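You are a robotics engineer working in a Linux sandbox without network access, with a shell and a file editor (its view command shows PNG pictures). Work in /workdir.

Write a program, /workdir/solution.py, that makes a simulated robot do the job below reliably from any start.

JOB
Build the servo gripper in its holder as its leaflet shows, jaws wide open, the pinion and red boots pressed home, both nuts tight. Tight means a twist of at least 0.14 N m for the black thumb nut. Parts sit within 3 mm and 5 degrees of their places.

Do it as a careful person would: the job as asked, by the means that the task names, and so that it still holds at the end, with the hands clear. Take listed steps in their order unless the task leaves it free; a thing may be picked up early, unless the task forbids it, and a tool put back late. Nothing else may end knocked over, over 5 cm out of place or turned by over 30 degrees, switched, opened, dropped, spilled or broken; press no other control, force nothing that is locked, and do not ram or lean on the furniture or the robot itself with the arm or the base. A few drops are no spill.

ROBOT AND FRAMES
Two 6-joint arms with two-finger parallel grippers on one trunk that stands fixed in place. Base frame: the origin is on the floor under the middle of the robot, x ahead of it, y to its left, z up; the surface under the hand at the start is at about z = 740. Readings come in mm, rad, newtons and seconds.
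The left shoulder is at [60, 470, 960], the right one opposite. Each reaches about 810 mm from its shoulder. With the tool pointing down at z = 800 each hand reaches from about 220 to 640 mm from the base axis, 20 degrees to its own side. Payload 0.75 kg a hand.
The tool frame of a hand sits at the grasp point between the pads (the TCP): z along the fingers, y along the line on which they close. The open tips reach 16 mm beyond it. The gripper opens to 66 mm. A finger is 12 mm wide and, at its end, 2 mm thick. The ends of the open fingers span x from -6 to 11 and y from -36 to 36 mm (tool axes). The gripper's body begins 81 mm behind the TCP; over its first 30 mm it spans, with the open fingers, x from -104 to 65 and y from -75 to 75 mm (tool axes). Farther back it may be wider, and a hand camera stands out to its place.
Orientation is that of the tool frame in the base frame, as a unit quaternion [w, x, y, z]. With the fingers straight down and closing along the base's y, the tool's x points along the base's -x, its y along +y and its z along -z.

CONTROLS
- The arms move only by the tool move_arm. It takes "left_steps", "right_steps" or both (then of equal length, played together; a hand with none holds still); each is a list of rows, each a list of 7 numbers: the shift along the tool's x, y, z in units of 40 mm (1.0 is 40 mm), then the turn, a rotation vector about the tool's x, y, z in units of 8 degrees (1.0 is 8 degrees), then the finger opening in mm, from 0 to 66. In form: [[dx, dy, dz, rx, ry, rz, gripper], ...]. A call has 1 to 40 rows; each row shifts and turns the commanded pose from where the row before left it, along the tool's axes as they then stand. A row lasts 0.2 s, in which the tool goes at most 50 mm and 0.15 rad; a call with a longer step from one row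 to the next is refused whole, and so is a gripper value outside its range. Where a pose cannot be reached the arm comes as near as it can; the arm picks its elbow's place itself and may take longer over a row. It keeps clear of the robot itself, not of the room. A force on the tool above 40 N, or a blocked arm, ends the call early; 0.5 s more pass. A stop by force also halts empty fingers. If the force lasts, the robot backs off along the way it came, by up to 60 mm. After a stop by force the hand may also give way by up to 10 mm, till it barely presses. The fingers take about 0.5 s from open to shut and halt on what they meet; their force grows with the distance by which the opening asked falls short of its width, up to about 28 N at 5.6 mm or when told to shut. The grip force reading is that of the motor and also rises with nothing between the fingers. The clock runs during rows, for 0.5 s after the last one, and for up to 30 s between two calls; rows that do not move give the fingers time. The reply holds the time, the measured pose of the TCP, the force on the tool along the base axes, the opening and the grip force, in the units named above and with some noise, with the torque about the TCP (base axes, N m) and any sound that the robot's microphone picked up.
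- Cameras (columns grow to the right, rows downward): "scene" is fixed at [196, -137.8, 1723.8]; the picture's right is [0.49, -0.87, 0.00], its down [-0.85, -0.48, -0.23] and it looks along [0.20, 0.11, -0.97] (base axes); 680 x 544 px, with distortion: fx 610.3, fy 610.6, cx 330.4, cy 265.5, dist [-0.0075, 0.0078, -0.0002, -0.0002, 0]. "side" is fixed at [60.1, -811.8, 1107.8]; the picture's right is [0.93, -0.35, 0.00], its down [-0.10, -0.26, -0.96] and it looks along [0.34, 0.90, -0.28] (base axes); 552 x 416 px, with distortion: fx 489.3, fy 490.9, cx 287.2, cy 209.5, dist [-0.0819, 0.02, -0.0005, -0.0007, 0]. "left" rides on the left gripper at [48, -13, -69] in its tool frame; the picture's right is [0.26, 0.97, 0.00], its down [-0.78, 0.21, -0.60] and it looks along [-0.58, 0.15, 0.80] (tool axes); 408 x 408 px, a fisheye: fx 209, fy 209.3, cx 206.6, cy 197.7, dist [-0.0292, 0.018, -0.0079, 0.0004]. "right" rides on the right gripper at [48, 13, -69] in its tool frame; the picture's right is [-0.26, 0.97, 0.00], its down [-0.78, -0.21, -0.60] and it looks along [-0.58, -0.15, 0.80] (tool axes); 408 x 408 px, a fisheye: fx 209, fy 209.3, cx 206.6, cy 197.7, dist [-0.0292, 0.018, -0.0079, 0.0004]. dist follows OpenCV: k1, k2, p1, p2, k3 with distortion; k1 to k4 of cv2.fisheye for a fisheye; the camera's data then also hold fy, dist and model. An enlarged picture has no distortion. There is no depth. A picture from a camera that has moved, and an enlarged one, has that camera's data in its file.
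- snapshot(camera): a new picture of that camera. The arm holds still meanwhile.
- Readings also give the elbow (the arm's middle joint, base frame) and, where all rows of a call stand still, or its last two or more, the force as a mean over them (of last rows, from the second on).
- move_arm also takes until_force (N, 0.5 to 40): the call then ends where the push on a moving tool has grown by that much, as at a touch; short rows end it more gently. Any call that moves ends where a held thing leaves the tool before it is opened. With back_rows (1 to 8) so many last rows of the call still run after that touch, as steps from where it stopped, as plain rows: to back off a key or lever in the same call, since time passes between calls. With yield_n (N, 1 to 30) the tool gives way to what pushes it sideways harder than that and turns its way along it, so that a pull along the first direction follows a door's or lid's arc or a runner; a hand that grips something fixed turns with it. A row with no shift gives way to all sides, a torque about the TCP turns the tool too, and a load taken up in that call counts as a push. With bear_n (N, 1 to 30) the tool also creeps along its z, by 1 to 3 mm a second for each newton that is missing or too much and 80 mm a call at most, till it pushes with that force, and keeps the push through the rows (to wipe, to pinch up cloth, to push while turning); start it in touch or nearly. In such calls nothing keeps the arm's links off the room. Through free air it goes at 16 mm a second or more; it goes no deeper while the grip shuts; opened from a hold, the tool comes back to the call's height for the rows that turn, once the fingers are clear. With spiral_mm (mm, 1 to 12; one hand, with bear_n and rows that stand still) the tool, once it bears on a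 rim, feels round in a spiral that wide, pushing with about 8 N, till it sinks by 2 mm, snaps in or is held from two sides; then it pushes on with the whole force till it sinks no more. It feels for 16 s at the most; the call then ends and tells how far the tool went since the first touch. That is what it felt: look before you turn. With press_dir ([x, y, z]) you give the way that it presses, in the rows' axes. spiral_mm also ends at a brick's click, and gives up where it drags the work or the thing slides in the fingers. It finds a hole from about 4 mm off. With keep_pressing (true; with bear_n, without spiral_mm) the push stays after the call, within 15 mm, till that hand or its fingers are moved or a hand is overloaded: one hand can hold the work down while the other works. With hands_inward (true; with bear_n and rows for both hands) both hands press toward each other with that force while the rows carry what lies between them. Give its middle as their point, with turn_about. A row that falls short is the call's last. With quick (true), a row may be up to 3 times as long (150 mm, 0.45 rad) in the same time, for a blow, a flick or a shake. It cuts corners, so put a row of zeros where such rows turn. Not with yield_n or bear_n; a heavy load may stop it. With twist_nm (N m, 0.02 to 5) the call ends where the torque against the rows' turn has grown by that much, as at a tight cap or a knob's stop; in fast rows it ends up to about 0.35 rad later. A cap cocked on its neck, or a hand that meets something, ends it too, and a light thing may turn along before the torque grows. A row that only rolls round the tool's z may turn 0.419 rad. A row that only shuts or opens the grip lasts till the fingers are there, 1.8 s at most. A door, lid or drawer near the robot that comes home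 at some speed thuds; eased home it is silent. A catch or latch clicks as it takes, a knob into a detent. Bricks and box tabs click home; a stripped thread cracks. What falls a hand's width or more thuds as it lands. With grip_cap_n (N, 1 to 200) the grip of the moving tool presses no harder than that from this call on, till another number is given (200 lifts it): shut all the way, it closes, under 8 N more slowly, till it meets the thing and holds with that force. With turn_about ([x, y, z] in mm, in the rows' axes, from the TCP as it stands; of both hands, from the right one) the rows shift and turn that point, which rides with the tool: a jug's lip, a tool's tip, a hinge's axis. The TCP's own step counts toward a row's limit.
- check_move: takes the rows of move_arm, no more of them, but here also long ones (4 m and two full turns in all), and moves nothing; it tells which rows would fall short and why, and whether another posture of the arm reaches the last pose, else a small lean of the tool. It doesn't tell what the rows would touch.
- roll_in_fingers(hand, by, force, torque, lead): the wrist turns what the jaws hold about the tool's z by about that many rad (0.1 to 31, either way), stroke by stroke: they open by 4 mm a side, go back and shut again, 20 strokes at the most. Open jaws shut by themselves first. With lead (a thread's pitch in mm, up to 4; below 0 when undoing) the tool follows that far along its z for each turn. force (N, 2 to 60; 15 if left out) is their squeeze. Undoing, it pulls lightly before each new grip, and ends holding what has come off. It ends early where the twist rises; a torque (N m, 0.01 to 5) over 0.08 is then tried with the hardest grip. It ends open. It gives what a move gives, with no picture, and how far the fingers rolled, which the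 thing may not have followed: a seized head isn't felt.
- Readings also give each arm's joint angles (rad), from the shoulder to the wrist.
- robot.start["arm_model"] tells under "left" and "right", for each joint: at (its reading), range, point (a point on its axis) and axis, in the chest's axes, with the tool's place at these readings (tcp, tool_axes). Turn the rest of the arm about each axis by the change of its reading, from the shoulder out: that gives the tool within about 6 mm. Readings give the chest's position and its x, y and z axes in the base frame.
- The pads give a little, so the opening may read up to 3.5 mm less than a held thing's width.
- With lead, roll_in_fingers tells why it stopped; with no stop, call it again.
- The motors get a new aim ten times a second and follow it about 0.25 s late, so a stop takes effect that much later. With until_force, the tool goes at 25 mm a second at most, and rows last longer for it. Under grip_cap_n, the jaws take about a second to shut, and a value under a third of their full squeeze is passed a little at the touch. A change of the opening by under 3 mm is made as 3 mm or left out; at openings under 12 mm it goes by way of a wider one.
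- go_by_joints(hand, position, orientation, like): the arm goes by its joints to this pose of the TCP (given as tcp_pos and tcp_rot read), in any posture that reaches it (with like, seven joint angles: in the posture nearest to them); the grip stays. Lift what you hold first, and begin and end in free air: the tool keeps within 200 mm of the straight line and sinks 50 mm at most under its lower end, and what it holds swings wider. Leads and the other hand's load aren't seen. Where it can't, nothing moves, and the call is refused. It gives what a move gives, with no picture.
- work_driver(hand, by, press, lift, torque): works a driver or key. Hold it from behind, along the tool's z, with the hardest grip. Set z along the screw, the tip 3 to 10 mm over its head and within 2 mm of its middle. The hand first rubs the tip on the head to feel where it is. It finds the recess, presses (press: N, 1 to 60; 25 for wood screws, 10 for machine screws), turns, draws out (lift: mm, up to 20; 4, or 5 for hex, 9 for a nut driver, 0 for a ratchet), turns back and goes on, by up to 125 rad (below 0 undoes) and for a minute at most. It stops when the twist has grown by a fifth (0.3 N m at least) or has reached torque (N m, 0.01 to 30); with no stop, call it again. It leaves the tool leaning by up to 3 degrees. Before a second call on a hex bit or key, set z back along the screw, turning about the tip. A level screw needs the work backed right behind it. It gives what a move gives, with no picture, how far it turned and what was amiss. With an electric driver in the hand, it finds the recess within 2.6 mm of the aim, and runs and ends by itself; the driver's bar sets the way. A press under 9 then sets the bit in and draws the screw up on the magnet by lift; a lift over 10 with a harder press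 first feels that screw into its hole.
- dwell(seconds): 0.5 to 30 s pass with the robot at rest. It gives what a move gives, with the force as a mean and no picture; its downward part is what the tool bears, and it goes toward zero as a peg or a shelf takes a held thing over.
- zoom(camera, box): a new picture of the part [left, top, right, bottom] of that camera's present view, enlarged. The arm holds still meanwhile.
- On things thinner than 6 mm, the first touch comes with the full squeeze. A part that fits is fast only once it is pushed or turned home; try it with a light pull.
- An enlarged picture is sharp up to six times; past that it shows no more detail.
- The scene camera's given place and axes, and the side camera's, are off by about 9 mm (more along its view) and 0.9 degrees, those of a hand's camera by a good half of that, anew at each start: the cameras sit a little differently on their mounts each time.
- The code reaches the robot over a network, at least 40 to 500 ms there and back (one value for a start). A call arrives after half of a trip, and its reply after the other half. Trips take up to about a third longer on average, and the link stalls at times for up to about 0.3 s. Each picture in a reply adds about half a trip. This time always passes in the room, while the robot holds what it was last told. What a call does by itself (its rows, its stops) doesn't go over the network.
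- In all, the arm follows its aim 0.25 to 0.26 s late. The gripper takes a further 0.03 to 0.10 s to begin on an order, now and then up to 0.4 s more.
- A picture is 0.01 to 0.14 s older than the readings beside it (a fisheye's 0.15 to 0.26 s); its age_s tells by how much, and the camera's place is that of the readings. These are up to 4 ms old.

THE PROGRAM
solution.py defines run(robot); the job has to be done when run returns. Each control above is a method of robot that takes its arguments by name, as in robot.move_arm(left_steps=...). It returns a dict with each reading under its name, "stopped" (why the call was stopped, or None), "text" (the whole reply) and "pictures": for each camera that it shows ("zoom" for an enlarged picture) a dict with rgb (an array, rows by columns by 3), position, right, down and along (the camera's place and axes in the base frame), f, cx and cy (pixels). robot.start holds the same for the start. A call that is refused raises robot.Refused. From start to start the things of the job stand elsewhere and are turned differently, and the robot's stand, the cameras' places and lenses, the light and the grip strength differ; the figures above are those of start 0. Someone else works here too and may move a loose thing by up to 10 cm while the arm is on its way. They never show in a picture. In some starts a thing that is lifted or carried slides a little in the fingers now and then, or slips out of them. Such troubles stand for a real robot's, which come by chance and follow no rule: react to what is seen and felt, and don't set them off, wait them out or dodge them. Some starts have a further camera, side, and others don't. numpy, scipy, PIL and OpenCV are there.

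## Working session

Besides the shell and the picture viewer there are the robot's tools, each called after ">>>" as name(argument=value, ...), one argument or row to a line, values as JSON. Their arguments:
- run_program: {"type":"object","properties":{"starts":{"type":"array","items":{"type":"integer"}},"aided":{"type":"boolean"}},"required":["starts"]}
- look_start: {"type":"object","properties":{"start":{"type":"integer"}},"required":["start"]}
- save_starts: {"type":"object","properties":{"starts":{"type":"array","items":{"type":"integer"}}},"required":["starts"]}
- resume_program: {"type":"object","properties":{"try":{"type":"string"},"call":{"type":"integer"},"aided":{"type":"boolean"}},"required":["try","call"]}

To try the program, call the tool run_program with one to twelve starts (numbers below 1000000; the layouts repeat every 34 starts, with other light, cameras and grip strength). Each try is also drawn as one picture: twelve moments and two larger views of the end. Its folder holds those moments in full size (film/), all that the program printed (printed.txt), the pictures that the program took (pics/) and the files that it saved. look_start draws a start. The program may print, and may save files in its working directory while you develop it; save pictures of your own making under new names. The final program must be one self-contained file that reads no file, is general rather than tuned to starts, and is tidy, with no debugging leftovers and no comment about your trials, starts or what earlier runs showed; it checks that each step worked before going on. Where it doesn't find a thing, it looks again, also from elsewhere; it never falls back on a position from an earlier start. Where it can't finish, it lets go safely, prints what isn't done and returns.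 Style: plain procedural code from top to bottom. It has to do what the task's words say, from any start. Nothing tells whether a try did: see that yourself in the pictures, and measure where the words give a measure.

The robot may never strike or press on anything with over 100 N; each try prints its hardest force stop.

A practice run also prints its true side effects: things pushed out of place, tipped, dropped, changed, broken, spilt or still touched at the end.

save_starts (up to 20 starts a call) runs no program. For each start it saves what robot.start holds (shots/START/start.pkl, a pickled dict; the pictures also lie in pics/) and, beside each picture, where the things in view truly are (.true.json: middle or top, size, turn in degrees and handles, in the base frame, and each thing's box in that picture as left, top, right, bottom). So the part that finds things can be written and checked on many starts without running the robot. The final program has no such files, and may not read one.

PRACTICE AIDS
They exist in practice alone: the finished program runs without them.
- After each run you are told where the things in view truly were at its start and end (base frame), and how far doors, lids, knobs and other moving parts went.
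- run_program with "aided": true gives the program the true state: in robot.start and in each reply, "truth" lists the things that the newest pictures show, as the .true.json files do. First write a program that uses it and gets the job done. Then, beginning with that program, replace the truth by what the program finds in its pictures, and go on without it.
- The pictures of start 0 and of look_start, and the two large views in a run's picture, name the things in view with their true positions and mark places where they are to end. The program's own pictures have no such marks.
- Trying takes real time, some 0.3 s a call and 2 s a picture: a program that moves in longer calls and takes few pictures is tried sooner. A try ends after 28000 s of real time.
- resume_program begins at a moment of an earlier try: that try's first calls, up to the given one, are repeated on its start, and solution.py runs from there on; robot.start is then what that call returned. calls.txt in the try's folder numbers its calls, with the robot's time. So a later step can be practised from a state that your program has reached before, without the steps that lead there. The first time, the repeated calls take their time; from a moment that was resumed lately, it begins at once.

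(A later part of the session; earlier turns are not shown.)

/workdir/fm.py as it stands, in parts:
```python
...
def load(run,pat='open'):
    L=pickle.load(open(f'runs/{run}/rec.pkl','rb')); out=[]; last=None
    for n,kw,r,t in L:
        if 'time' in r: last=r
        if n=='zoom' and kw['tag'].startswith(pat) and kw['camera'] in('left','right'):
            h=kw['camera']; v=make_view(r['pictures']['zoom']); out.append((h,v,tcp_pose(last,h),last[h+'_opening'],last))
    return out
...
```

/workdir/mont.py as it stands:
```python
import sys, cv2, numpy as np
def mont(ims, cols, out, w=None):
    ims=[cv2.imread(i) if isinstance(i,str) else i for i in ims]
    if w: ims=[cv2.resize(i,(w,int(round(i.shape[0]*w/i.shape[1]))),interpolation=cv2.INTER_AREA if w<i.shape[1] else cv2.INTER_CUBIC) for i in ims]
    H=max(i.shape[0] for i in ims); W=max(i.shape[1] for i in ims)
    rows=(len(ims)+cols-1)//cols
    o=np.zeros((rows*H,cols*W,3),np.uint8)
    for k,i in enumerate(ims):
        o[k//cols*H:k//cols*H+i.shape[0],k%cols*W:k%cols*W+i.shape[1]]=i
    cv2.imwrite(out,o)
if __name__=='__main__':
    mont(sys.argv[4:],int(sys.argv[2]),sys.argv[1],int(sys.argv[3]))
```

```bash
cd /workdir && cat > t102.py <<'E'
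import pickle,sys,glob,re,numpy as np
np.set_printoptions(precision=2,suppress=True,linewidth=200)
for d in sorted(sum([glob.glob(f'runs/{r}_start*') for r in sys.argv[1:]],[])):
    try: L=open(d+'/log.txt').read().split('\n'); C=pickle.load(open(d+'/rec.pkl','rb'))
    except Exception as e: continue
    ang=None
    for l in L:
        m=re.match(r'(\d+) \d+ start thread \[(.*?)\]',l)
        if m: ang=m.group(2).split()[-1]
        m=re.match(r'(\d+) \d+ started',l)
        if m:
            i=int(m.group(1)); n,kw,r=C[i]; h='left' if 'left_steps' in kw else 'right'
            r0=[c[2] for c in C[:i] if c[0]=='move_arm'][-1]
            r2=C[i+1][2]; r3=C[i+2][2]
            hz=lambda r:[(t['centre'][2],t['tilt']) for t in r['truth'] if 'housing' in t['name']]
            print(d[5:],i,h[0],'ang',ang,'elbow %.2f->%.2f'%(r0[h+'_joint angles'][3],r[h+'_joint angles'][3]),'dz stroke %.1f ease %.1f open %.1f'%(r[h+'_tcp_pos'][2]-r0[h+'_tcp_pos'][2],r2[h+'_tcp_pos'][2]-r[h+'_tcp_pos'][2],r3[h+'_tcp_pos'][2]-r2[h+'_tcp_pos'][2]),'Fz',r[h+'_wrist_force'][2],hz(r),hz(r2),hz(r3))
E
python3 t102.py 045 049 050; cat src/e_arm.py; grep -n "def posture_cost" -A22 src/h_planning.py; cat replay.py | head -60
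```

```text
045_start128 754 r ang -20. elbow 0.65->0.79 dz stroke -0.7 ease 0.1 open 0.1 Fz -0.4 [(779.0, 1)] [(779.0, 1)] [(778.0, 0)]
045_start128 1025 l ang -40. elbow 0.87->1.26 dz stroke 9.0 ease -0.1 open 0.1 Fz -1.8 [(778.0, 0)] [(778.0, 0)] [(778.0, 0)]
045_start196 499 r ang -20. elbow 0.30->0.61 dz stroke -1.2 ease -0.1 open 2.9 Fz -0.8 [(778.0, 0)] [(778.0, 0)] [(778.0, 0)]
045_start196 754 r ang -35. elbow 1.35->0.63 dz stroke -0.3 ease 0.1 open 0.1 Fz 6.1 [(779.0, 0)] [(779.0, 0)] [(778.0, 0)]
045_start54 464 r ang -42.5 elbow 0.78->1.09 dz stroke -4.6 ease 0.0 open 0.1 Fz -0.6 [(778.0, 0)] [(778.0, 0)] [(778.0, 0)]
045_start54 638 r ang -200. elbow 0.98->0.32 dz stroke -7.5 ease 2.3 open -0.6 Fz 4.7 [(778.0, 0)] [(778.0, 0)] [(778.0, 0)]
045_start56 448 l ang -135. elbow 0.95->0.49 dz stroke -0.8 ease 0.1 open 0.0 Fz 2.7 [(779.0, 0)] [(779.0, 0)] [(778.0, 0)]
045_start56 622 l ang -102.5 elbow 0.84->1.41 dz stroke -0.1 ease -0.1 open 0.3 Fz -3.0 [(778.0, 0)] [(778.0, 0)] [(778.0, 0)]
045_start58 387 l ang -95. elbow 0.93->0.52 dz stroke 1.0 ease 0.1 open 0.1 Fz 3.6 [(778.0, 0)] [(779.0, 0)] [(778.0, 0)]
045_start58 541 l ang -57.5 elbow 1.07->1.71 dz stroke 4.1 ease -0.1 open 0.4 Fz -6.9 [(778.0, 0)] [(778.0, 0)] [(778.0, 0)]
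045_start60 433 r ang -20. elbow 0.70->0.74 dz stroke -0.8 ease 0.0 open 0.8 Fz -2.3 [(779.0, 1)] [(779.0, 1)] [(778.0, 0)]
045_start60 811 l ang -35. elbow 0.68->0.96 dz stroke 4.8 ease -0.2 open 0.3 Fz -1.9 [(778.0, 0)] [(779.0, 1)] [(778.0, 0)]
045_start61 382 l ang -95. elbow 0.89->0.58 dz stroke 1.6 ease 0.1 open 0.1 Fz 2.0 [(778.0, 0)] [(778.0, 0)] [(778.0, 0)]
045_start61 552 r ang -37.5 elbow 1.11->0.56 dz stroke -3.2 ease 0.3 open 1.3 Fz 6.6 [(779.0, 0)] [(779.0, 1)] [(778.0, 0)]
045_start63 389 r ang -45. elbow 1.34->0.75 dz stroke -2.5 ease 0.2 open -0.7 Fz 3.0 [(778.0, 0)] [(778.0, 0)] [(778.0, 0)]
045_start63 552 r ang -210. elbow 0.94->0.43 dz stroke -1.5 ease 0.0 open -2.3 Fz 1.8 [(778.0, 0)] [(778.0, 0)] [(778.0, 0)]
045_start64 378 l ang -92.5 elbow 0.88->0.59 dz stroke 3.6 ease 0.0 open 3.1 Fz 3.1 [(779.0, 0)] [(779.0, 0)] [(778.0, 0)]
045_start64 552 l ang -175. elbow 0.93->0.43 dz stroke 2.8 ease 6.8 open 0.9 Fz 2.5 [(778.0, 0)] [(778.0, 0)] [(778.0, 0)]
045_start64 627 l ang -37.5 elbow 1.13->1.75 dz stroke 1.3 ease -0.1 open -0.4 Fz -6.3 [(778.0, 0)] [(778.0, 0)] [(778.0, 0)]
045_start65 441 l ang -47.5 elbow 1.19->0.56 dz stroke -0.8 ease 1.1 open 1.0 Fz 4.3 [(779.0, 0)] [(780.0, 1)] [(778.0, 0)]
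045_start65 611 r ang -57.5 elbow 1.23->0.62 dz stroke -1.5 ease 2.5 open -4.4 Fz 4.7 [(780.0, 2)] [(781.0, 3)] [(778.0, 0)]
045_start94 422 r ang -20. elbow 0.78->1.00 dz stroke -2.6 ease 0.0 open 0.2 Fz -4.7 [(779.0, 1)] [(779.0, 0)] [(778.0, 0)]
045_start94 706 l ang -45. elbow 0.95->1.38 dz stroke 10.9 ease 0.0 open 0.2 Fz -1.5 [(779.0, 1)] [(779.0, 1)] [(778.0, 0)]
045_start99 387 l ang -90. elbow 0.93->0.55 dz stroke -1.1 ease 0.1 open 0.1 Fz 4.2 [(779.0, 0)] [(779.0, 0)] [(778.0, 0)]
045_start99 578 r ang -60. elbow 1.22->0.54 dz stroke -2.3 ease 0.1 open 0.3 Fz 5.7 [(779.0, 1)] [(779.0, 1)] [(778.0, 0)]
049_start306 451 r ang -102.5 elbow 1.08->0.56 dz stroke -6.9 ease 0.0 open 0.2 Fz 3.1 [(779.0, 1)] [(779.0, 1)] [(778.0, 0)]
049_start306 627 r ang -117.5 elbow 0.52->1.16 dz stroke -1.4 ease 0.0 open 0.0 Fz -0.4 [(778.0, 0)] [(778.0, 0)] [(778.0, 0)]
049_start308 356 r ang -27.5 elbow 0.81->1.04 dz stroke 0.0 ease 0.1 open -0.2 Fz -2.7 [(778.0, 0)] [(778.0, 0)] [(778.0, 0)]
049_start308 559 r ang -110. elbow 0.99->0.56 dz stroke -0.3 ease 1.7 open -1.6 Fz 1.7 [(779.0, 0)] [(780.0, 1)] [(778.0, 0)]
049_start310 474 r ang -17.5 elbow 0.72->0.92 dz stroke -2.8 ease 0.2 open 0.0 Fz -1.8 [(778.0, 0)] [(778.0, 0)] [(778.0, 0)]
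049_start310 752 r ang -77.5 elbow 0.86->0.48 dz stroke -3.9 ease -0.2 open 0.0 Fz 1.5 [(779.0, 0)] [(778.0, 0)] [(778.0, 0)]
049_start313 395 r ang -32.5 elbow 0.65->1.00 dz stroke -2.0 ease 0.1 open 1.0 Fz -6.8 [(778.0, 0)] [(778.0, 0)] [(778.0, 0)]
049_start313 612 r ang -47.5 elbow 0.76->1.15 dz stroke -0.1 ease 0.0 open 0.3 Fz -2.8 [(778.0, 0)] [(778.0, 0)] [(778.0, 0)]
049_start315 391 r ang -97.5 elbow 0.91->0.54 dz stroke 2.0 ease 0.2 open 1.3 Fz 2.9 [(779.0, 1)] [(779.0, 1)] [(778.0, 0)]
049_start315 575 r ang -80. elbow 0.77->0.98 dz stroke 0.3 ease 0.2 open 0.0 Fz -4.9 [(778.0, 0)] [(779.0, 0)] [(778.0, 0)]
049_start317 432 l ang -90. elbow 0.87->0.56 dz stroke -3.1 ease 0.4 open 0.2 Fz 2.9 [(779.0, 0)] [(779.0, 1)] [(778.0, 0)]
049_start317 625 l ang -67.5 elbow 0.87->1.30 dz stroke 1.0 ease 0.0 open 0.2 Fz -2.5 [(778.0, 0)] [(778.0, 0)] [(778.0, 0)]
049_start319 390 r ang -95. elbow 0.92->0.46 dz stroke -1.4 ease 0.2 open 5.6 Fz 3.6 [(779.0, 0)] [(779.0, 1)] [(778.0, 0)]
049_start319 621 r ang -65. elbow 1.52->0.63 dz stroke 0.4 ease -0.1 open 0.1 Fz 6.6 [(778.0, 0)] [(778.0, 0)] [(778.0, 0)]
049_start322 417 r ang -30. elbow 0.84->1.12 dz stroke -4.1 ease 0.1 open 0.0 Fz -2.4 [(778.0, 0)] [(778.0, 0)] [(778.0, 0)]
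049_start322 661 l ang -57.5 elbow 0.76->0.53 dz stroke -2.5 ease 1.6 open -1.9 Fz 5.3 [(779.0, 1)] [(780.0, 1)] [(778.0, 0)]
049_start325 471 r ang -20. elbow 0.82->0.88 dz stroke -1.3 ease 0.0 open 0.2 Fz 1.7 [(779.0, 0)] [(778.0, 0)] [(778.0, 0)]
049_start325 1013 l ang -65. elbow 0.83->0.79 dz stroke -11.4 ease 0.4 open 0.1 Fz 2.6 [(778.0, 0)] [(779.0, 0)] [(778.0, 0)]
049_start332 420 l ang -25. elbow 0.90->0.55 dz stroke 5.2 ease -0.7 open 0.1 Fz 2.9 [(778.0, 0)] [(781.0, 0)] [(778.0, 0)]
049_start332 664 r ang -65. elbow 1.22->0.79 dz stroke -0.7 ease 1.1 open 0.1 Fz 5.0 [(778.0, 0)] [(779.0, 1)] [(778.0, 0)]
049_start337 420 l ang -92.5 elbow 0.90->0.59 dz stroke -1.0 ease 0.1 open 0.0 Fz 4.5 [(778.0, 0)] [(779.0, 0)] [(778.0, 0)]
049_start337 663 r ang -60. elbow 1.21->0.51 dz stroke -2.7 ease 1.6 open 0.2 Fz 4.0 [(778.0, 0)] [(780.0, 1)] [(778.0, 0)]
049_start366 491 r ang -20. elbow 0.70->0.86 dz stroke -2.0 ease 0.1 open -0.1 Fz -3.4 [(778.0, 0)] [(778.0, 0)] [(778.0, 0)]
049_start366 737 l ang -27.5 elbow 1.05->1.48 dz stroke 2.7 ease 0.0 open 0.9 Fz -7.9 [(778.0, 0)] [(778.0, 0)] [(778.0, 0)]
049_start366 824 r ang -30. elbow 1.38->0.69 dz stroke -2.5 ease -0.1 open 0.4 Fz 5.9 [(779.0, 0)] [(779.0, 0)] [(778.0, 0)]
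050_start322 489 r ang -32.5 elbow 0.83->1.08 dz stroke -3.7 ease 0.0 open -0.5 Fz -1.1 [(778.0, 0)] [(778.0, 0)] [(778.0, 0)]
050_start322 719 l ang -57.5 elbow 0.79->0.55 dz stroke -3.2 ease 1.8 open 1.2 Fz 5.1 [(779.0, 1)] [(780.0, 2)] [(778.0, 0)]
050_start341 449 r ang -25. elbow 0.91->1.08 dz stroke 4.5 ease 0.0 open 0.6 Fz 1.6 [(779.0, 1)] [(779.0, 1)] [(778.0, 0)]
050_start341 661 r ang -50. elbow 1.17->0.63 dz stroke 0.9 ease 0.1 open -3.7 Fz 6.2 [(778.0, 0)] [(778.0, 0)] [(778.0, 0)]
050_start343 438 l ang -37.5 elbow 0.99->0.43 dz stroke 2.4 ease 0.2 open 0.2 Fz 4.0 [(779.0, 1)] [(779.0, 1)] [(778.0, 0)]
050_start343 623 l ang -160. elbow 0.87->0.58 dz stroke 2.9 ease 0.0 open -0.1 Fz 2.5 [(778.0, 0)] [(778.0, 0)] [(778.0, 0)]
050_start345 397 l ang -87.5 elbow 0.81->1.28 dz stroke -1.1 ease 0.0 open 0.0 Fz -3.7 [(778.0, 0)] [(778.0, 0)] [(778.0, 0)]
050_start345 544 l ang -210. elbow 1.28->1.42 dz stroke -3.0 ease 0.2 open 0.3 Fz -0.4 [(778.0, 0)] [(778.0, 0)] [(778.0, 0)]
050_start346 394 r ang -25. elbow 0.87->1.10 dz stroke 2.3 ease 0.0 open -0.3 Fz -1.9 [(779.0, 0)] [(779.0, 0)] [(778.0, 0)]
050_start346 599 l ang -45. elbow 0.85->1.08 dz stroke -2.4 ease 0.0 open 0.1 Fz -1.2 [(778.0, 0)] [(778.0, 0)] [(778.0, 0)]
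050_start348 391 l ang -85. elbow 0.85->0.60 dz stroke 4.9 ease 0.2 open 0.3 Fz 3.1 [(779.0, 1)] [(779.0, 1)] [(778.0, 0)]
050_start348 618 l ang -140. elbow 1.38->0.38 dz stroke 9.4 ease 0.2 open -3.8 Fz 7.7 [(778.0, 0)] [(778.0, 0)] [(778.0, 0)]
050_start350 452 l ang -100. elbow 0.93->0.66 dz stroke 4.5 ease 0.3 open -0.6 Fz 2.2 [(778.0, 0)] [(778.0, 0)] [(778.0, 0)]
050_start350 663 r ang -60. elbow 1.24->0.52 dz stroke -0.7 ease 2.0 open 5.4 Fz 4.4 [(779.0, 1)] [(780.0, 2)] [(778.0, 0)]
050_start352 402 r ang -102.5 elbow 0.94->0.55 dz stroke 0.8 ease 0.4 open 0.3 Fz 2.7 [(779.0, 1)] [(779.0, 1)] [(778.0, 0)]
050_start352 568 r ang -210. elbow 0.79->1.01 dz stroke -1.5 ease 0.0 open 0.6 Fz -1.0 [(779.0, 1)] [(779.0, 1)] [(778.0, 0)]
050_start354 421 l ang -57.5 elbow 0.75->1.07 dz stroke -0.9 ease -0.1 open 0.3 Fz -1.6 [(778.0, 0)] [(778.0, 0)] [(778.0, 0)]
050_start354 576 l ang -202.5 elbow 1.24->0.43 dz stroke -3.5 ease 0.1 open 2.9 Fz 6.2 [(778.0, 0)] [(778.0, 0)] [(778.0, 0)]
050_start355 482 r ang -35. elbow 0.93->1.08 dz stroke -0.1 ease 0.1 open 0.1 Fz -3.1 [(779.0, 0)] [(778.0, 0)] [(778.0, 0)]
050_start355 654 l ang -37.5 elbow 0.75->1.11 dz stroke -2.2 ease 0.0 open 0.0 Fz -4.5 [(778.0, 0)] [(778.0, 0)] [(778.0, 0)]
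050_start357 355 l ang -35. elbow 1.32->0.96 dz stroke -3.1 ease 0.1 open 0.2 Fz 4.0 [(779.0, 1)] [(779.0, 1)] [(778.0, 0)]
050_start357 534 r ang -37.5 elbow 1.06->0.31 dz stroke -0.4 ease 12.3 open -6.1 Fz 4.7 [(780.0, 2)] [(789.0, 5)] [(785.0, 11)]
050_start358 410 r ang -32.5 elbow 0.76->1.07 dz stroke -1.9 ease 0.1 open 0.3 Fz 1.4 [(780.0, 2)] [(779.0, 2)] [(778.0, 0)]
050_start358 656 r ang -120. elbow 1.21->0.50 dz stroke -9.8 ease 1.0 open -0.9 Fz 5.9 [(778.0, 0)] [(779.0, 0)] [(778.0, 0)]
# ---------------------------------------------------------------------------
# The arm's kinematics. Six joint angles, from the shoulder to the wrist.
# ---------------------------------------------------------------------------

HANDS = ("left", "right")
UPPER_ARM, FOREARM, HAND_LENGTH, ELBOW_BEND = 305.9, 300.0, 199.7, 0.196


def about_z(angle):
    c, s = np.cos(angle), np.sin(angle)
    return np.array([[c, -s, 0], [s, c, 0], [0, 0, 1]])


def about_y(angle):
    c, s = np.cos(angle), np.sin(angle)
    return np.array([[c, 0, s], [0, 1, 0], [-s, 0, c]])


def arm_frames(arm, joints):
    """The tool's pose, and the axis of each joint with a point on it."""
    way, shoulder = arm["way"], arm["shoulder"]
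    base = about_z(way * joints[0])
    elbow = shoulder + (base @ about_y(joints[1] + ELBOW_BEND))[:, 2] * UPPER_ARM
    fore = base @ about_y(joints[1] + joints[2])
    wrist = elbow + fore[:, 2] * FOREARM
    rolled = fore @ about_z(way * joints[3])
    pose = np.eye(4)
    pose[:3, :3] = rolled @ about_y(joints[4]) @ about_z(way * joints[5])
    pose[:3, 3] = wrist + pose[:3, 2] * HAND_LENGTH
    axes = np.array([way * UP, base[:, 1], base[:, 1], way * fore[:, 2], rolled[:, 1], way * pose[:3, 2]])
    return pose, axes, np.array([shoulder, shoulder, elbow, wrist, wrist, wrist])


def tool_pose(arm, joints):
    return arm_frames(arm, joints)[0]


def jacobian(arm, joints):
    """Shift (mm) and turn (rad) of the tool, along the base axes, for each joint."""
    pose, axes, points = arm_frames(arm, joints)
    return np.vstack([np.cross(axes, pose[:3, 3] - points).T, axes.T])


def wrist_of(arm, pose):
    """Where the wrist is for a pose of the tool, or for an array of them, from the shoulder."""
    return pose[..., :3, 3] - pose[..., :3, 2] * HAND_LENGTH - arm["shoulder"]


def joints_for(arm, pose):
    """The elbow-up posture for a pose, or for an array of them; out of reach, the arm is stretched."""
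    x, y, z = np.moveaxis(wrist_of(arm, pose), -1, 0)
    reach = np.clip(np.sqrt(x * x + y * y + z * z), 60, UPPER_ARM + FOREARM - 0.5)
    heading, slope = np.arctan2(y, x), np.arctan2(np.hypot(x, y), z)
    upper = slope - np.arccos((UPPER_ARM ** 2 + reach ** 2 - FOREARM ** 2) / (2 * UPPER_ARM * reach))
    fore = slope + np.arccos((FOREARM ** 2 + reach ** 2 - UPPER_ARM ** 2) / (2 * FOREARM * reach))
    first, second, third = (np.moveaxis(pose[..., row, :3], -1, 0) for row in range(3))
    ahead = np.cos(heading) * first + np.sin(heading) * second
    across = np.cos(heading) * second - np.sin(heading) * first
    over, along = np.cos(fore) * ahead - np.sin(fore) * third, np.sin(fore) * ahead + np.cos(fore) * third
    way = arm["way"]
    return np.stack([way * heading, upper - ELBOW_BEND, fore - upper + ELBOW_BEND,
                     way * np.arctan2(across[2], over[2]), np.arccos(np.clip(along[2], -1, 1)),
                     way * np.arctan2(along[1], -along[0])], axis=-1)


112:def posture_cost(arm, pose, lenient=False):
113-    """How near a pose, or each of an array of them, takes the arm to its limits; infinite beyond them."""
114-    joints, wrist = joints_for(arm, pose), wrist_of(arm, pose)
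115-    reach, bend = np.linalg.norm(wrist, axis=-1), joints[..., 4]
116-    room = (np.minimum(joints - arm["limits"][:, 0], arm["limits"][:, 1] - joints) / LIMIT_MARGINS).min(axis=-1)
117-    ahead, up = (pose[..., k, :3] @ HAND_CORNERS.T + pose[..., k, 3:] - arm["shoulder"][k] for k in (0, 2))
118-    hand = (ahead - np.clip(-up - LEDGE_UNDER, 0, LEDGE_OUT)).min(axis=-1)
119-    from_body = np.minimum(wrist[..., 0] - WRIST_AHEAD, hand - HAND_AHEAD)
120-    works = (room > 0.2) & (reach < UPPER_ARM + FOREARM - 1) & (from_body > -15)
121-    if not lenient:
122-        works &= (room > 1) & (reach < SAFE_REACH + 6) & (from_body > 0)
123-        works &= (bend > 0.25) & (np.abs(joints[..., 3]) < 1.8)
124-    excess = np.maximum([(reach - 550) / 28, (0.6 - bend) / 0.3, (3 - room) / 1.5, (25 - from_body) / 20], 0)
125-    return np.where(works, np.sum(excess ** 2, axis=0), np.inf)
126-
127-
128-def obstacles(work, but=None, fixtures=True):
129-    """Everything that stands on the table, as bodies in the room."""
130-    kit = placed(holder_pose(work), built_bodies(work, but)) + loose_bodies(work, but)
131-    return kit + work["fixtures"] if fixtures else kit
132-
133-
134-def swept(points, heights):
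# feeds a recorded try's replies and pictures back to the code, to work on the estimator offline
from base import *
import base,json
from PIL import Image
class Replay:
    class Refused(Exception): pass
    def __init__(s,run):
        s.calls=pickle.load(open(f'/workdir/runs/{run}/rec.pkl','rb')); s.dir=f'/workdir/runs/{run}/pics'
        s.zooms=sorted(glob.glob(s.dir+'/*_zoom.png'),key=lambda f:int(f.split('/')[-1].split('_')[0])); s.i=0; s.z=0
        s.start=s.calls[0][2]
        for k,p in s.start['pictures'].items(): p['rgb']=np.array(Image.open(f'{s.dir}/000_{k}.png').convert('RGB'))
    def __getattr__(s,name):
        def call(**kw):
            s.i+=1; n,k,r=s.calls[s.i]
            assert n==name,(s.i,n,name)
            if n=='zoom': r['pictures']['zoom']['rgb']=np.array(Image.open(s.zooms[s.z]).convert('RGB')); s.z+=1
            return r
        return call
```

```bash
cd /workdir && cat base.py | head -40; cat dev_solution.py; cat drv_full.py; grep -n "def take_readings" -A22 src/*.py; nproc
```

```text
import os
os.environ.setdefault('OMP_NUM_THREADS','1'); os.environ.setdefault('OPENBLAS_NUM_THREADS','1')
import pickle,sys,glob,re
import numpy as np
for f in sorted(glob.glob('/workdir/'+os.environ.get('SRC','src')+'/*.py'))+['/workdir/devlib.py']: exec(compile(open(f).read(),f,'exec'))
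from mont import mont
DEV['sketch']=False
class Still:
    def __init__(s,n): s.start=pickle.load(open(f'/workdir/shots/{n}/start.pkl','rb'))
def all_truth(n):
    import json
    T=[]
    for f in glob.glob(f'/workdir/shots/{n}/pics/*.true.json'):
        j=json.load(open(f)); T+=j if isinstance(j,list) else j['things']
    return T
import sys; sys.path.insert(0,'/workdir')
from base import *
import base
def run(robot):
    DEV['sketch']=True
    dev_run(robot,base.run)
import sys; sys.path.insert(0,'/workdir')
from base import *
import base
def run(robot): dev_run(robot,body)
def body(robot):
    work=base.begin(robot)
    done=sum(p['state']=='built' for p in work['parts'])
    for kind,seat in SEATS[done:]:
        for attempt in range(3):
            try: ok=build_in(work,kind,seat); break
            except Slipped:
                ok=False; give_up_hold(work); survey(work); note('SLIPPED',kind,truth(kind))
                T=[t for t in truth(kind) if t[2]>5 and t[3][0]<745]
                if T and kind!='boot':
                    p=np.array(T[0][0]); sketch(take_view(work,'scene',p+50*np.vstack([np.eye(3),-np.eye(3)]),0),'fallen')
                    if kind!='cover': break
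        note('STEP',kind,ok,truth(kind),truth('holder'))
        checkpoint(work,'done '+kind)
        if not ok: return
    for a in work['arms'].values(): park(work,a)
src/f_calibration.py:53:def take_readings(arm, reply):
src/f_calibration.py-54-    """The pose reading is finer than the joint readings, except for its turn."""
src/f_calibration.py-55-    hand = arm["hand"]
src/f_calibration.py-56-    joints = np.delete(reply[hand + "_joint angles"], 2)
src/f_calibration.py-57-    error = to_six(read_pose(reply, hand) @ inverse(tool_pose(arm, joints)))
src/f_calibration.py-58-    error[:3] = reply[hand + "_tcp_pos"] + arm["base"] - tool_pose(arm, joints)[:3, 3]
src/f_calibration.py-59-    scale = np.array([1, 1, 1, 80, 80, 80]) / 0.06
src/f_calibration.py-60-    slopes = jacobian(arm, joints) * scale[:, None]
src/f_calibration.py-61-    joints = joints + np.linalg.solve(slopes.T @ slopes + np.eye(6) / 0.0006 ** 2, slopes.T @ (error * scale))
src/f_calibration.py-62-    arm["slack"], arm["joints"] = arm["slack"] + arm["joints"] - joints, joints
src/f_calibration.py-63-    arm["opening"] = reply[hand + "_opening"]
src/f_calibration.py-64-    arm["force"], arm["torque"] = np.array(reply[hand + "_wrist_force"]), np.array(reply[hand + "_torque"])
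src/f_calibration.py-65-
src/f_calibration.py-66-
src/f_calibration.py-67-def known(work, name, estimate=None):
src/f_calibration.py-68-    return (work["estimate"] if estimate is None else estimate)[UNKNOWNS[name]]
src/f_calibration.py-69-
src/f_calibration.py-70-
src/f_calibration.py-71-def holder_pose(work, estimate=None):
src/f_calibration.py-72-    """The housing's frame: where the holder is, and how the housing has slid in it."""
src/f_calibration.py-73-    x, y, z, yaw = known(work, "holder", estimate) + np.insert(known(work, "housing", estimate), 2, 0)
src/f_calibration.py-74-    return shift(x, y, z) @ turn_z(yaw)
src/f_calibration.py-75-
2
```

```bash
cd /workdir && cat src/i_survey.py
```

```text
# ---------------------------------------------------------------------------
# Finding things on the table by their colours and outlines
# ---------------------------------------------------------------------------

# Logarithms of red over green, blue over green and brightness, each against the green mat's.
TONES = {"mat": (0, 0, 0), "shade": (0, 0, -0.45), "board": (-0.35, -0.12, -0.35), "tape": (0.3, -0.62, 0.05),
         "blue": (-0.28, 0.66, -0.5), "yellow": (0.35, -1.1, -0.05), "orange": (0.65, -0.52, -0.33),
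         "red": (1.2, 0, -0.55), "black": (0.08, 0.04, -1.1), "dark": (0.13, 0.1, -0.55),
         "grey": (0.15, 0.12, -0.1), "white": (0.17, 0.08, 0.35)}
MAT = ["mat", "shade"]
COLOURS = {"holder": ["white", "grey", "dark", "black"], "servo": ["black", "dark"], "plate": ["blue"],
           "pinion": ["orange"], "rack": ["white", "grey"], "cover": ["yellow", "tape"], "nut": ["black", "dark"],
           "boot": ["red"]}

# The part of the table that the hands reach (from and to x, from and to y), and the step of its map.
REACHED = (200, 800, -420, 420)
MAP_STEP = 2.0

# The share of a kind's edges that a picture has to show; a nut's knurled rim is not in its shape.
EDGES_NEEDED = {kind: 0.33 for kind in SHAPES} | {"nut": 0.22}

# Views of the holder that show up an arm's offsets: lean, swing and roll of the tool in degrees, and distance.
CALIBRATION_VIEWS = [(10, 0, 0, 125), (20, 35, 60, 105), (40, 20, 140, 115), (15, -20, 20, 90),
                     (25, -35, -65, 110), (35, -10, -140, 90)]


def viewing_pose(work, arm, target, lean, swing, roll, distance):
    """A pose in free air with the target ahead of the fingers; it leans as much more as the reach needs."""
    heading = np.arctan2(*(target - arm["shoulder"])[1::-1])
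    for more in range(0, 60, 5):
        pose = tool_along(heading + swing * DEG * (1 - more / 80), (lean + more) * DEG) @ turn_z(roll * DEG)
        pose = shift(target) @ pose @ shift(15, 0, -distance)
        pose = lifted(pose, max(0.0, travel_height(work) + 12 - lowest_point(arm, pose)))
        if posture_cost(arm, pose) < 3:
            return pose
    return None


def go_and_look(work, target, swing, distance):
    """Bring the nearer hand to where it sees the target. Gives its camera, or None."""
    for arm in sorted(work["arms"].values(), key=lambda arm: np.linalg.norm(target - arm["shoulder"])):
        for lean in (25, 5):
            pose = viewing_pose(work, arm, target, lean, swing, 0, distance)
            if pose is not None:
                make_room(work, arm)
                travel(work, arm, pose, WIDE_OPEN)
                return arm["hand"]
    return None


def calibrate(work, arm):
    """Learn the offsets of an arm's joints and camera. Tells whether enough views were good."""
    make_room(work, arm)
    surprises, fingers = [], False
    for angles in CALIBRATION_VIEWS:
        pose = viewing_pose(work, arm, apply(holder_pose(work), [0, 0, 35]), *angles)
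        if pose is None:
            continue
        travel(work, arm, pose, WIDE_OPEN)
        fingers = fingers or look_at_fingers(work, arm)
        fit = look_at_housing(work, arm["hand"])
        surprises += [fit["surprise"]] if fit["good"] else []
    note("calibrated", arm["hand"], len(surprises), known(work, arm["hand"] + " base"), known(work, "holder"), known(work, arm["hand"] + " joints") / DEG, six(from_six(known(work, arm["hand"]))))  #D
    if not fingers or len(surprises) < 4:
        return False
    arm["looseness"] = np.clip(arm["looseness"] * np.sqrt(np.mean(surprises[1:]) / 3), 0.7, 5)
    note("looseness", arm["looseness"])  #D
    return True


def mark_colours(view):
    """Give each pixel of a view the name of the nearest tone."""
    rgb = view["rgb"] + 4
    green = (rgb[..., 1] > 1.08 * rgb[..., 0]) & (rgb[..., 1] > 1.04 * rgb[..., 2]) & (rgb[..., 1] > 60)
    mat = np.median(rgb[green], axis=0) if green.mean() > 0.02 else rgb.mean() * np.array([0.93, 1.12, 0.96])
    logs = np.log(rgb / mat)
    tones = np.dstack([logs[..., 0] - logs[..., 1], logs[..., 2] - logs[..., 1], logs.mean(axis=2)])
    distances = [np.sum(((tones - tone) * [1, 1, 0.35]) ** 2, axis=2) for tone in TONES.values()]
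    view["colours"] = np.argmin(distances, axis=0)
    return view


def grown(mask, size):
    return cv2.dilate(np.uint8(mask), np.ones((size, size)))


def opened(mask, size):
    """The mask without what is narrower than so many pixels."""
    return cv2.morphologyEx(np.uint8(mask), cv2.MORPH_OPEN, np.ones((size, size)))


def coloured(view, names):
    return np.isin(view["colours"], [list(TONES).index(name) for name in names])


def without(view, mask):
    """The view with bare mat in place of what the mask covers."""
    return dict(view, colours=np.where(mask, list(TONES).index("mat"), view["colours"]))


def on_level(view, camera, pixel, height):
    """The point of the room at that height which a pixel shows."""
    ray = camera[:3, :3] @ [*((pixel - view["centre"]) / view["f"]), 1]
    return camera[:3, 3] + ray * (height - camera[2, 3]) / ray[2]


def paint(image, view, bodies, corner=(0, 0), scale=1.0):
    """Fill the outlines of bodies that are given in the camera's frame."""
    for shape, pose in bodies:
        for corners in shape["pieces"]:
            pixels = np.clip((project(view, apply(pose, corners)) - corner) * scale, -3000, 3000)
            cv2.fillConvexPoly(image, cv2.convexHull(np.round(pixels * 16).astype(np.int32)), 1, shift=4)
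    return image


def covered_by(work, view, bodies, grow=0):
    """The pixels of a view that bodies of the room cover, and so many more all round."""
    mask = paint(np.zeros(view["rgb"].shape[:2], np.uint8), view, placed(inverse(true_camera(work, view)), bodies))
    return grown(mask, 2 * grow + 1) > 0


def colour_weigher(work, view, part):
    """A boot has few edges, so a fit of one counts only as far as it covers the red in the view. See locate."""
    if part["kind"] != "boot":
        return None
    eye, red = true_camera(work, view), coloured(mark_colours(view), COLOURS["boot"])
    other = covered_by(work, view, [body for body in obstacles(work, but=part) if body[0] is SHAPES["boot"]], 5)
    in_sight = ~covered_by(work, view, placed(eye, hand_screens(work, view, load=False)), 3)

    def weigh(bodies):
        own = covered_by(work, view, placed(eye, bodies))
        match = np.sum(own & red & in_sight) / max(np.sum((own | red & ~other) & in_sight), 1)
        return min(1.0, match / 0.9) ** 4
    return weigh


def shapes_of(kind):
    return [SHAPES["holder"], SHAPES["housing"]] if kind == "holder" else [SHAPES[kind]]


def bodies_of(kind, pose):
    return [(shape, pose) for shape in shapes_of(kind)]


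def scan(work, view, kind, poses, radius, grain):
    """Slide each pose by up to radius mm to where its outline is full of the kind's colour and stands free.

    The poses share one middle. Gives pairs of score and pose, the best first.
    """
    camera, middle = true_camera(work, view), middle_of(kind, poses[0])
    to_camera = inverse(camera)
    seen = apply(to_camera, middle)
    if seen[2] < 40:
        return []
    scale = seen[2] / view["f"] / grain
    size = max(np.linalg.norm(shape["corners"] - centre_of(kind), axis=1).max() for shape in shapes_of(kind))
    half, span = int((size * 1.2 + 6) / grain), int(radius / grain)
    grid = np.dstack(np.meshgrid(*[np.arange(-half - span, half + span + 1) / scale] * 2)) + project(view, seen)
    inside = np.all((grid >= 0) & (grid < view["size"]), axis=2)
    own, other = (sample(mask.astype(np.float32), grid) * inside
                  for mask in (coloured(view, COLOURS[kind]), ~coloured(view, MAT)))
    if own.sum() * grain ** 2 < 100:
        return []
    around, matches = (0.7 * own + 0.3 * other).astype(np.float32), []
    for pose in poses:
        mask = paint(np.zeros((2 * half + 1,) * 2, np.float32), view, bodies_of(kind, to_camera @ pose),
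                     project(view, seen) - half / scale, scale)
        ring = cv2.dilate(mask, np.ones((int(10 / grain) | 1,) * 2)) - mask
        score = (cv2.matchTemplate(own.astype(np.float32), mask / (mask.sum() + 1), cv2.TM_CCORR)
                 - cv2.matchTemplate(around, ring / (ring.sum() + 1), cv2.TM_CCORR))
        _, best, _, place = cv2.minMaxLoc(score)
        target = on_level(view, camera, project(view, seen) + (np.array(place) - span) / scale, middle[2])
        matches.append((best, shift(target - middle) @ pose))
    return sorted(matches, key=lambda match: -match[0])


def candidates(work, view, kind, centre, radius):
    """The likeliest places of a kind within the radius of the centre, short of the leaflet with its pictures."""
    matches, count = [], int(np.ceil(radius / 55))
    for offset in itertools.product((np.arange(count) - (count - 1) / 2) * 110, repeat=2):
        if np.hypot(*offset) < radius + 40 and centre[0] + offset[0] < work["leaflet"] + 40:
            poses = lying_at(work, kind, centre[:2] + offset, RESTS[kind][:1], 15)
            matches += scan(work, view, kind, poses, 80, 2.0)[:1]
    chosen = []
    for score, pose in sorted(matches, key=lambda match: -match[0]):
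        middle = middle_of(kind, pose)
        in_range = np.hypot(*(middle - centre)[:2]) < radius and middle[0] < work["leaflet"]
        if in_range and all(np.linalg.norm(middle - other) > 20 for _, other in chosen):
            chosen.append((score, middle))
    note("candidates", kind, [("%.2f" % s, p[:2].round()) for s, p in chosen[:4]])  #D
    return [middle for score, middle in chosen[:3] if score > max(0.12, chosen[0][0] - 0.25)]


def any_side_down(kind):
    """Turns that put each side of a part, and each direction in between, downward."""
    turns = []
    for tilt in np.arange(0, 181, 15 if SYMMETRY[kind] > 2 else 22.5) * DEG:
        count = 1 if SYMMETRY[kind] > 2 or np.sin(tilt) < 0.1 else 4 * int(1.3 + 3 * np.sin(tilt)) // SYMMETRY[kind]
        turns += [turn_y(tilt) @ turn_z(2 * np.pi * k / count / SYMMETRY[kind]) for k in range(count)]
    return turns


def marks_seen(view, bodies, screens):
    """How much of the marks on the bodies a view shows; that tells their ends apart."""
    edges = seen_edges(view, [(dict(shape, edges=shape["marks"], rounds=[]), pose) for shape, pose in bodies], screens)
    return match_edges(view, *edge_pixels(view, edges), 1.5)[1].mean() if len(edges) > 5 else 0.0


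def close_view(work, camera, kind, middles):
    """An enlarged picture that holds a thing of that kind at any of these places, and the camera's pose for it."""
    reach = np.linalg.norm(SHAPES[kind]["high"] - SHAPES[kind]["low"]) / 2 + 22
    around = reach * np.vstack([np.eye(3), -np.eye(3)])
    view = take_view(work, camera, np.vstack([middle + around for middle in middles]), 0)
    return dict(view, eye=true_camera(work, view), screens=hand_screens(work, view))


def fit_guess(view, kind, guess, bodies, starts=None):
    """Refine a guess of a thing's pose by a view, and add to its score how well it fits."""
    to_camera, pivot = inverse(view["eye"]), shift(middle_of(kind, guess["pose"]))
    own, screens = bodies_of(kind, to_camera @ guess["pose"]), view["screens"] + placed(to_camera, bodies)
    if starts:
        starts = [about(to_camera, start) for start in starts]
        fit = locate(view, own, to_camera @ pivot, guess["doubt"], screens, starts, 4.0, 2)
    else:
        fit = fit_edges(view, own, to_camera @ pivot, guess["doubt"], screens)
    score = (fit["found"] + 0.4 * marks_seen(view, placed(fit["motion"], own), screens)) * min(1.0, fit["count"] / 40)
    return {"pose": about(pivot, from_six(fit["six"])) @ guess["pose"], "score": guess["score"] + score,
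            "doubt": np.linalg.inv(np.linalg.inv(guess["doubt"]) + fit["information"]) + spread(1.0, 1.5)}


def fit_matches(view, kind, matches, most, degrees):
    """Guesses of a thing's pose, from so many of the best matches that are turned differently."""
    guesses, tried = [], []
    for score, pose in sorted(matches, key=lambda match: -match[0] - 0.05 * (np.abs(match[1][2, :3]).max() > 0.99)):
        if len(tried) < most and all(np.linalg.norm(apart(kind, pose, other)[3:]) > 25 * DEG for other in tried):
            tried.append(pose)
            guess = {"pose": pose, "doubt": spread([2.5, 2.5, 1.5], degrees), "score": score}
            guesses.append(fit_guess(view, kind, guess, []))
    return guesses


def near_holder(work, point):
    """Whether a thing that is seen at this point may lie up on the housing."""
    return np.linalg.norm((point - holder_pose(work)[:3, 3])[:2]) < 120


def examine(work, camera, kind, middle, tumbled):
    """Look closely at what may be a thing of that kind. Gives guesses of its pose, the best first.

    One that has not tumbled lies on the table as it came.
    """
    make_room(work, work["arms"].get(camera))
    view = mark_colours(close_view(work, camera, kind, [middle]))
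    matches = scan(work, view, kind, lying_at(work, kind, middle, RESTS[kind][:1], 7.5), 24 if tumbled else 14, 0.8)
    guesses = fit_matches(view, kind, matches, 5, [0.3, 0.3, 5])
    if tumbled:
        poses = lying_at(work, kind, middle, any_side_down(kind), 15)
        matches = scan(work, view, kind, poses, 24, 1.2)
        if near_holder(work, middle):
            rise_by = shift((view["eye"][:3, 3] - middle) * 55 / (view["eye"][2, 3] - middle[2]))
            matches += scan(work, view, kind, [rise_by @ pose for pose in poses], 24, 1.2)
        guesses += fit_matches(view, kind, matches, 36, 10)
    guesses.sort(key=lambda guess: -guess["score"])
    note("examine", kind, tumbled, [("%.2f" % g["score"], six(g["pose"])) for g in guesses[:3]])  #D
    if guesses: sketch(view, "examine %s %.2f" % (kind, guesses[0]["score"]), [(shape, inverse(view["eye"]) @ guesses[0]["pose"]) for shape in shapes_of(kind)])  #D
    return [dict(guess, view=view) for guess in guesses]


def best_quarter_turn(kind, pose, views, bodies):
    """A part may look much the same from its other end or side, so each quarter turn of its pose has its say."""
    trials = []
    for quarter in range(4):
        turned = about(shift(middle_of(kind, pose)), turn_z(quarter * np.pi / 2)) @ pose
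        trial = {"pose": turned, "doubt": spread(1.5, 3), "score": 0.1 * (quarter == 0)}
        for view in views:
            trial = fit_guess(view, kind, trial, bodies)
        trials.append(trial)
    note("quarters", kind, ["%.2f" % trial["score"] for trial in trials])  #D
    best = max(trials, key=lambda trial: trial["score"])
    return pose if best is trials[0] else best["pose"]


def is_its_twin(work, part, pose):
    """Whether what is seen at a pose is the other part of that kind."""
    middle = middle_of(part["kind"], pose)
    return any(shape is SHAPES[part["kind"]] and np.linalg.norm(middle_of(part["kind"], other) - middle) < 11
               for shape, other in obstacles(work, but=part, fixtures=False))


def cross_examine(work, part, guesses, tumbled):
    """Choose among guesses of a part's pose and find its height, by two views of a hand. Gives the pose, or None."""
    kind, bodies = part["kind"], obstacles(work, but=part, fixtures=False)
    first, middle = guesses[0]["view"], middle_of(kind, guesses[0]["pose"])
    ray = (first["eye"][:3, 3] - middle) / (first["eye"][2, 3] - middle[2])
    top = travel_height(work) + 10 if near_holder(work, middle) else table_height(work) + 40
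    ends = [middle + ray * (height - middle[2]) for height in (table_height(work), top)]
    views = []
    for swing in (-40, 40):
        camera = go_and_look(work, np.mean(ends, axis=0), swing, 105)
        views += [close_view(work, camera, kind, ends)] if camera else []
    results = []
    for guess in guesses[:12]:
        low = resting(work, kind, guess["pose"])[2, 3] - guess["pose"][2, 3]
        heights = np.arange(low, top - middle_of(kind, guess["pose"])[2], 6) if tumbled else [low]
        along = np.concatenate([ray, np.zeros(3)]) * (40 if tumbled else 1)
        trials = []
        for order in itertools.permutations(views):
            trial = dict(guess, doubt=guess["doubt"] + np.outer(along, along))
            for view in order:
                starts = [shift(ray * height) for height in heights] if view is order[0] else None
                trial = fit_guess(view, kind, trial, bodies, starts)
            trials.append(trial)
        for trial in trials:
            sunk = resting(work, kind, trial["pose"])[2, 3] - trial["pose"][2, 3]
            trial["score"] -= 0.15 * max(sunk - 2.5, 0) + 9 * is_its_twin(work, part, trial["pose"])
        results.append(max(trials, key=lambda trial: trial["score"]))
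    results.sort(key=lambda result: -result["score"])
    note("cross", kind, len(views), [("%.2f" % g["score"], six(g["pose"])) for g in results[:3]], truth(kind))  #D
    for view in [first] + views: sketch(view, "cross %s %.2f" % (kind, results[0]["score"]), [(SHAPES[kind], inverse(view["eye"]) @ results[0]["pose"])])  #D
    if DEV["sketch"]: pickle.dump((dict(work, robot=None), part, guesses, views, tumbled), open("dbg/cross_%d.pkl" % DEV["n"], "wb")) if tumbled else None  #D
    if results[0]["score"] < 0.7 + 0.65 * len(views):
        return None
    return best_quarter_turn(kind, results[0]["pose"], [*views, first], bodies)


def search(work, view, part, centre, radius, tumbled):
    """The pose of a missing part within the radius of the centre, or None."""
    kind = part["kind"]
    places = [examine(work, view["camera"], kind, middle, tumbled)
              for middle in candidates(work, view, kind, centre, radius)]
    places = [[guess for guess in guesses if not is_its_twin(work, part, guess["pose"])] for guesses in places]
    places = [guesses for guesses in places if guesses and guesses[0]["score"] >= (0.5 if tumbled else 1.2)]
    if not places:
        return None
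    guesses = max(places, key=lambda guesses: guesses[0]["score"])
    pose = cross_examine(work, part, guesses, tumbled) if tumbled or kind == "boot" else guesses[0]["pose"]
    flat = None if pose is None else laid_flat(work, kind, pose)
    return pose if flat is None else flat


def look_at_part(work, camera, part, mm, degrees):
    """Find a loose part about where it is thought to lie. Gives how far it was from there, or None."""
    kind, flat = part["kind"], laid_flat(work, part["kind"], part["pose"])
    pose = part["pose"] if flat is None else flat
    view = take_view(work, camera, apply(pose, SHAPES[kind]["corners"]), 4 + 2 * mm)
    middle = shift(middle_of(kind, pose))
    others = obstacles(work, but=part, fixtures=False)
    screens = hand_screens(work, view) + placed(inverse(true_camera(work, view)), others)
    doubt = spread(min(mm, 2.5), min(degrees, 5)) if flat is None else spread([mm, mm, 0.8], [0.3, 0.3, degrees])
    fit = refine(work, view, [(SHAPES[kind], inverse(middle) @ pose)],
                 lambda estimate: inverse(true_camera(work, view, estimate)) @ middle,
                 doubt, screens, EDGES_NEEDED[kind])
    if not fit["good"]:
        return None
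    eye = true_camera(work, view)
    seen = eye @ fit["seen"]
    if flat is not None:
        seen = shift(on_level(view, eye, project(view, fit["seen"][:3, 3]), middle[2, 3])) @ turn_z(yaw_of(seen))
    note("part", kind, flat is not None, six(inverse(middle) @ seen))  #D
    part["pose"] = seen @ inverse(middle) @ pose
    return np.linalg.norm(to_six(inverse(middle) @ seen) * [1, 1, 1, 20, 20, 20])


def overview(work):
    """The scene camera's whole view, with the arms out of it."""
    make_room(work)
    return mark_colours(take_view(work, "scene"))


def find_holder(work):
    """Tells whether the holder with its housing was found."""
    view = overview(work)
    for middle in candidates(work, view, "holder", np.array([520, 0, 0]), 320):
        for guess in examine(work, "scene", "holder", middle, False)[:1]:
            if guess["score"] > 1.0:
                work["estimate"][UNKNOWNS["holder"]] = [*guess["pose"][:2, 3], TABLE_HEIGHT, yaw_of(guess["pose"])]
                if look_at_housing(work, "scene")["good"]:
                    return True
    return False


def solid_body(corners):
    corners = np.asarray(corners, float)
    return make_shape([{"corners": corners, "edges": segment(corners[0], corners[1])}]), np.eye(4)


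def from_above(work, view, names):
    """For a grid over the table: where a view shows these colours."""
    x0, x1, y0, y1 = REACHED
    x, y = np.meshgrid(np.arange(x0, x1, MAP_STEP), np.arange(y0, y1, MAP_STEP), indexing="ij")
    pixels = project(view, apply(inverse(true_camera(work, view)), np.dstack([x, y, 0 * x + table_height(work)])))
    inside = np.all((pixels >= 0) & (pixels < view["size"]), axis=2)
    return inside & (sample(coloured(view, names).astype(np.float32), pixels) > 0.5)


def leaflet_foot(work, view):
    """How far ahead the leaflet stands on the table, behind the holder."""
    sheet = opened(from_above(work, view, ["white"]), 14)
    x = REACHED[0] + MAP_STEP * np.nonzero(sheet)[0]
    x = x[x > known(work, "holder")[0] + 90]
    return np.percentile(x, 1) if len(x) > 300 else np.inf


def map_table(work, view):
    """From a view without the kit: the free mat, and what else stands there as rough solids."""
    (x0, _, y0, y1), table = REACHED, table_height(work)
    shown, mat, yellow, white = (from_above(work, view, names) for names in (TONES, MAT, ["yellow", "tape"], ["white"]))
    tape = grown(yellow, 3) > opened(~mat, 9)
    taken = opened(~(mat | tape) | ~shown, 3)
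    work["mat room"] = cv2.distanceTransform(np.pad(1 - taken, 1), cv2.DIST_L2, 5)[1:-1, 1:-1] * MAP_STEP
    top = cv2.convexHull(np.argwhere(work["mat room"] > 12)[:, ::-1].astype(np.int32))
    taken *= cv2.fillConvexPoly(np.zeros_like(taken), top, 1)
    work["fixtures"] = []
    for contour in cv2.findContours(taken, cv2.RETR_EXTERNAL, cv2.CHAIN_APPROX_NONE)[0]:
        blob = cv2.drawContours(np.zeros_like(taken), [contour], -1, 1, -1)
        width = 2 * MAP_STEP * cv2.distanceTransform(blob, cv2.DIST_L2, 5).max()
        is_label = width < 32 and white[blob > 0].mean() > 0.3 and blob.sum() * MAP_STEP ** 2 > 2.5 * width ** 2
        if width > 10 and not is_label and white[blob > 0].sum() * MAP_STEP ** 2 < 8000:
            polygon = cv2.boxPoints(cv2.minAreaRect(contour))[:, ::-1] * MAP_STEP + [x0, y0]
            work["fixtures"].append(solid_body(raised(polygon, table, table + min(85, 1.6 * width))))
    if work["leaflet"] < np.inf:
        profile = ((0, 0), (90, 0), (90, 280))
        corners = [[work["leaflet"] + back, y, table + up] for y in (y0, y1) for back, up in profile]
        work["fixtures"].append(solid_body(corners))
    if DEV["sketch"]: cv2.imwrite("dbg/map_%d.png" % DEV["n"], np.uint8(np.dstack([taken * 255, np.minimum(work["mat room"] * 4, 255), white * 255]))[::-1, ::-1])  #D
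    note("fixtures", work["leaflet"], [((s["low"] + s["high"])[:2] / 2 - known(work, "holder")[:2]).round() for s, _ in work["fixtures"] if s["high"][1] > known(work, "holder")[1] - 225])  #D


def mat_room(work, x, y):
    """How far a place is from the mat's edge and from things that are not of the kit."""
    row, column = int((x - REACHED[0]) / MAP_STEP), int((y - REACHED[2]) / MAP_STEP)
    rows, columns = work["mat room"].shape
    return work["mat room"][row, column] if 0 <= row < rows and 0 <= column < columns else 0.0


def changes(picture, before):
    """Where a picture differs from an earlier one of the same camera."""
    ratio = np.log((picture + 12) / (before + 12))
    differs = np.abs(ratio - np.median(ratio, axis=(0, 1))).max(axis=2) > 0.14
    return grown(opened(differs, 3), 3) > 0


def last_seen(part):
    return part["last"] if part["pose"] is None else part["pose"]


def lose(part):
    """The part is not where it was thought to be, and may lie any way up."""
    part.update(state="loose", pose=None, last=last_seen(part))


def find_part(work, view, changed, part):
    """The pose of a missing part: where the table has changed, else anywhere on it, else from the hands."""
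    kind, centre = part["kind"], holder_pose(work)[:3, 3]
    known_bodies, pose = obstacles(work, fixtures=False), None
    if part["last"] is not None:
        alike = [body for body in known_bodies
                 if any(body[0] is SHAPES[other] for other in HOLDS if COLOURS[other] == COLOURS[kind])]
        likely = changed | covered_by(work, view, bodies_of(kind, part["last"]), 5)
        likely &= ~covered_by(work, view, alike, 1)
        pose = search(work, without(view, ~likely), part, centre, 380, True)
    if pose is None:
        pose = search(work, without(view, covered_by(work, view, known_bodies, 2)), part, centre, 380, False)
    for offset in ((90, 0), (0, 120), (0, -120), (-150, 90), (-150, -110)):
        place = centre + [*offset, 0]
        camera = go_and_look(work, place, 0, 170) if pose is None else None
        if camera:
            near = mark_colours(take_view(work, camera))
            hidden = known_bodies + placed(true_camera(work, near), hand_screens(work, near))
            pose = search(work, without(near, covered_by(work, near, hidden, 3)), part, place, 150, True)
    return pose


def survey(work):
    """Look the table over, and find each loose part that is not where it was. Gives the scene camera's picture."""
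    view = overview(work)
    look_at_housing(work, "scene")
    work["leaflet"] = leaflet_foot(work, view)
    changed = changes(view["rgb"], view["rgb"] if work["before"] is None else work["before"])
    loose = [part for part in work["parts"] if part["state"] == "loose"]
    for part in loose:
        if part["pose"] is not None:
            disturbed = changed[covered_by(work, view, bodies_of(part["kind"], part["pose"]))].mean() > 0.15
            if disturbed and look_at_part(work, "scene", part, 1.5, 2) is None:
                lose(part)
    for part in loose:
        if part["pose"] is None:
            part["pose"] = find_part(work, view, changed, part)
    map_table(work, without(view, covered_by(work, view, obstacles(work, fixtures=False), 2)))
    return view["rgb"]
```

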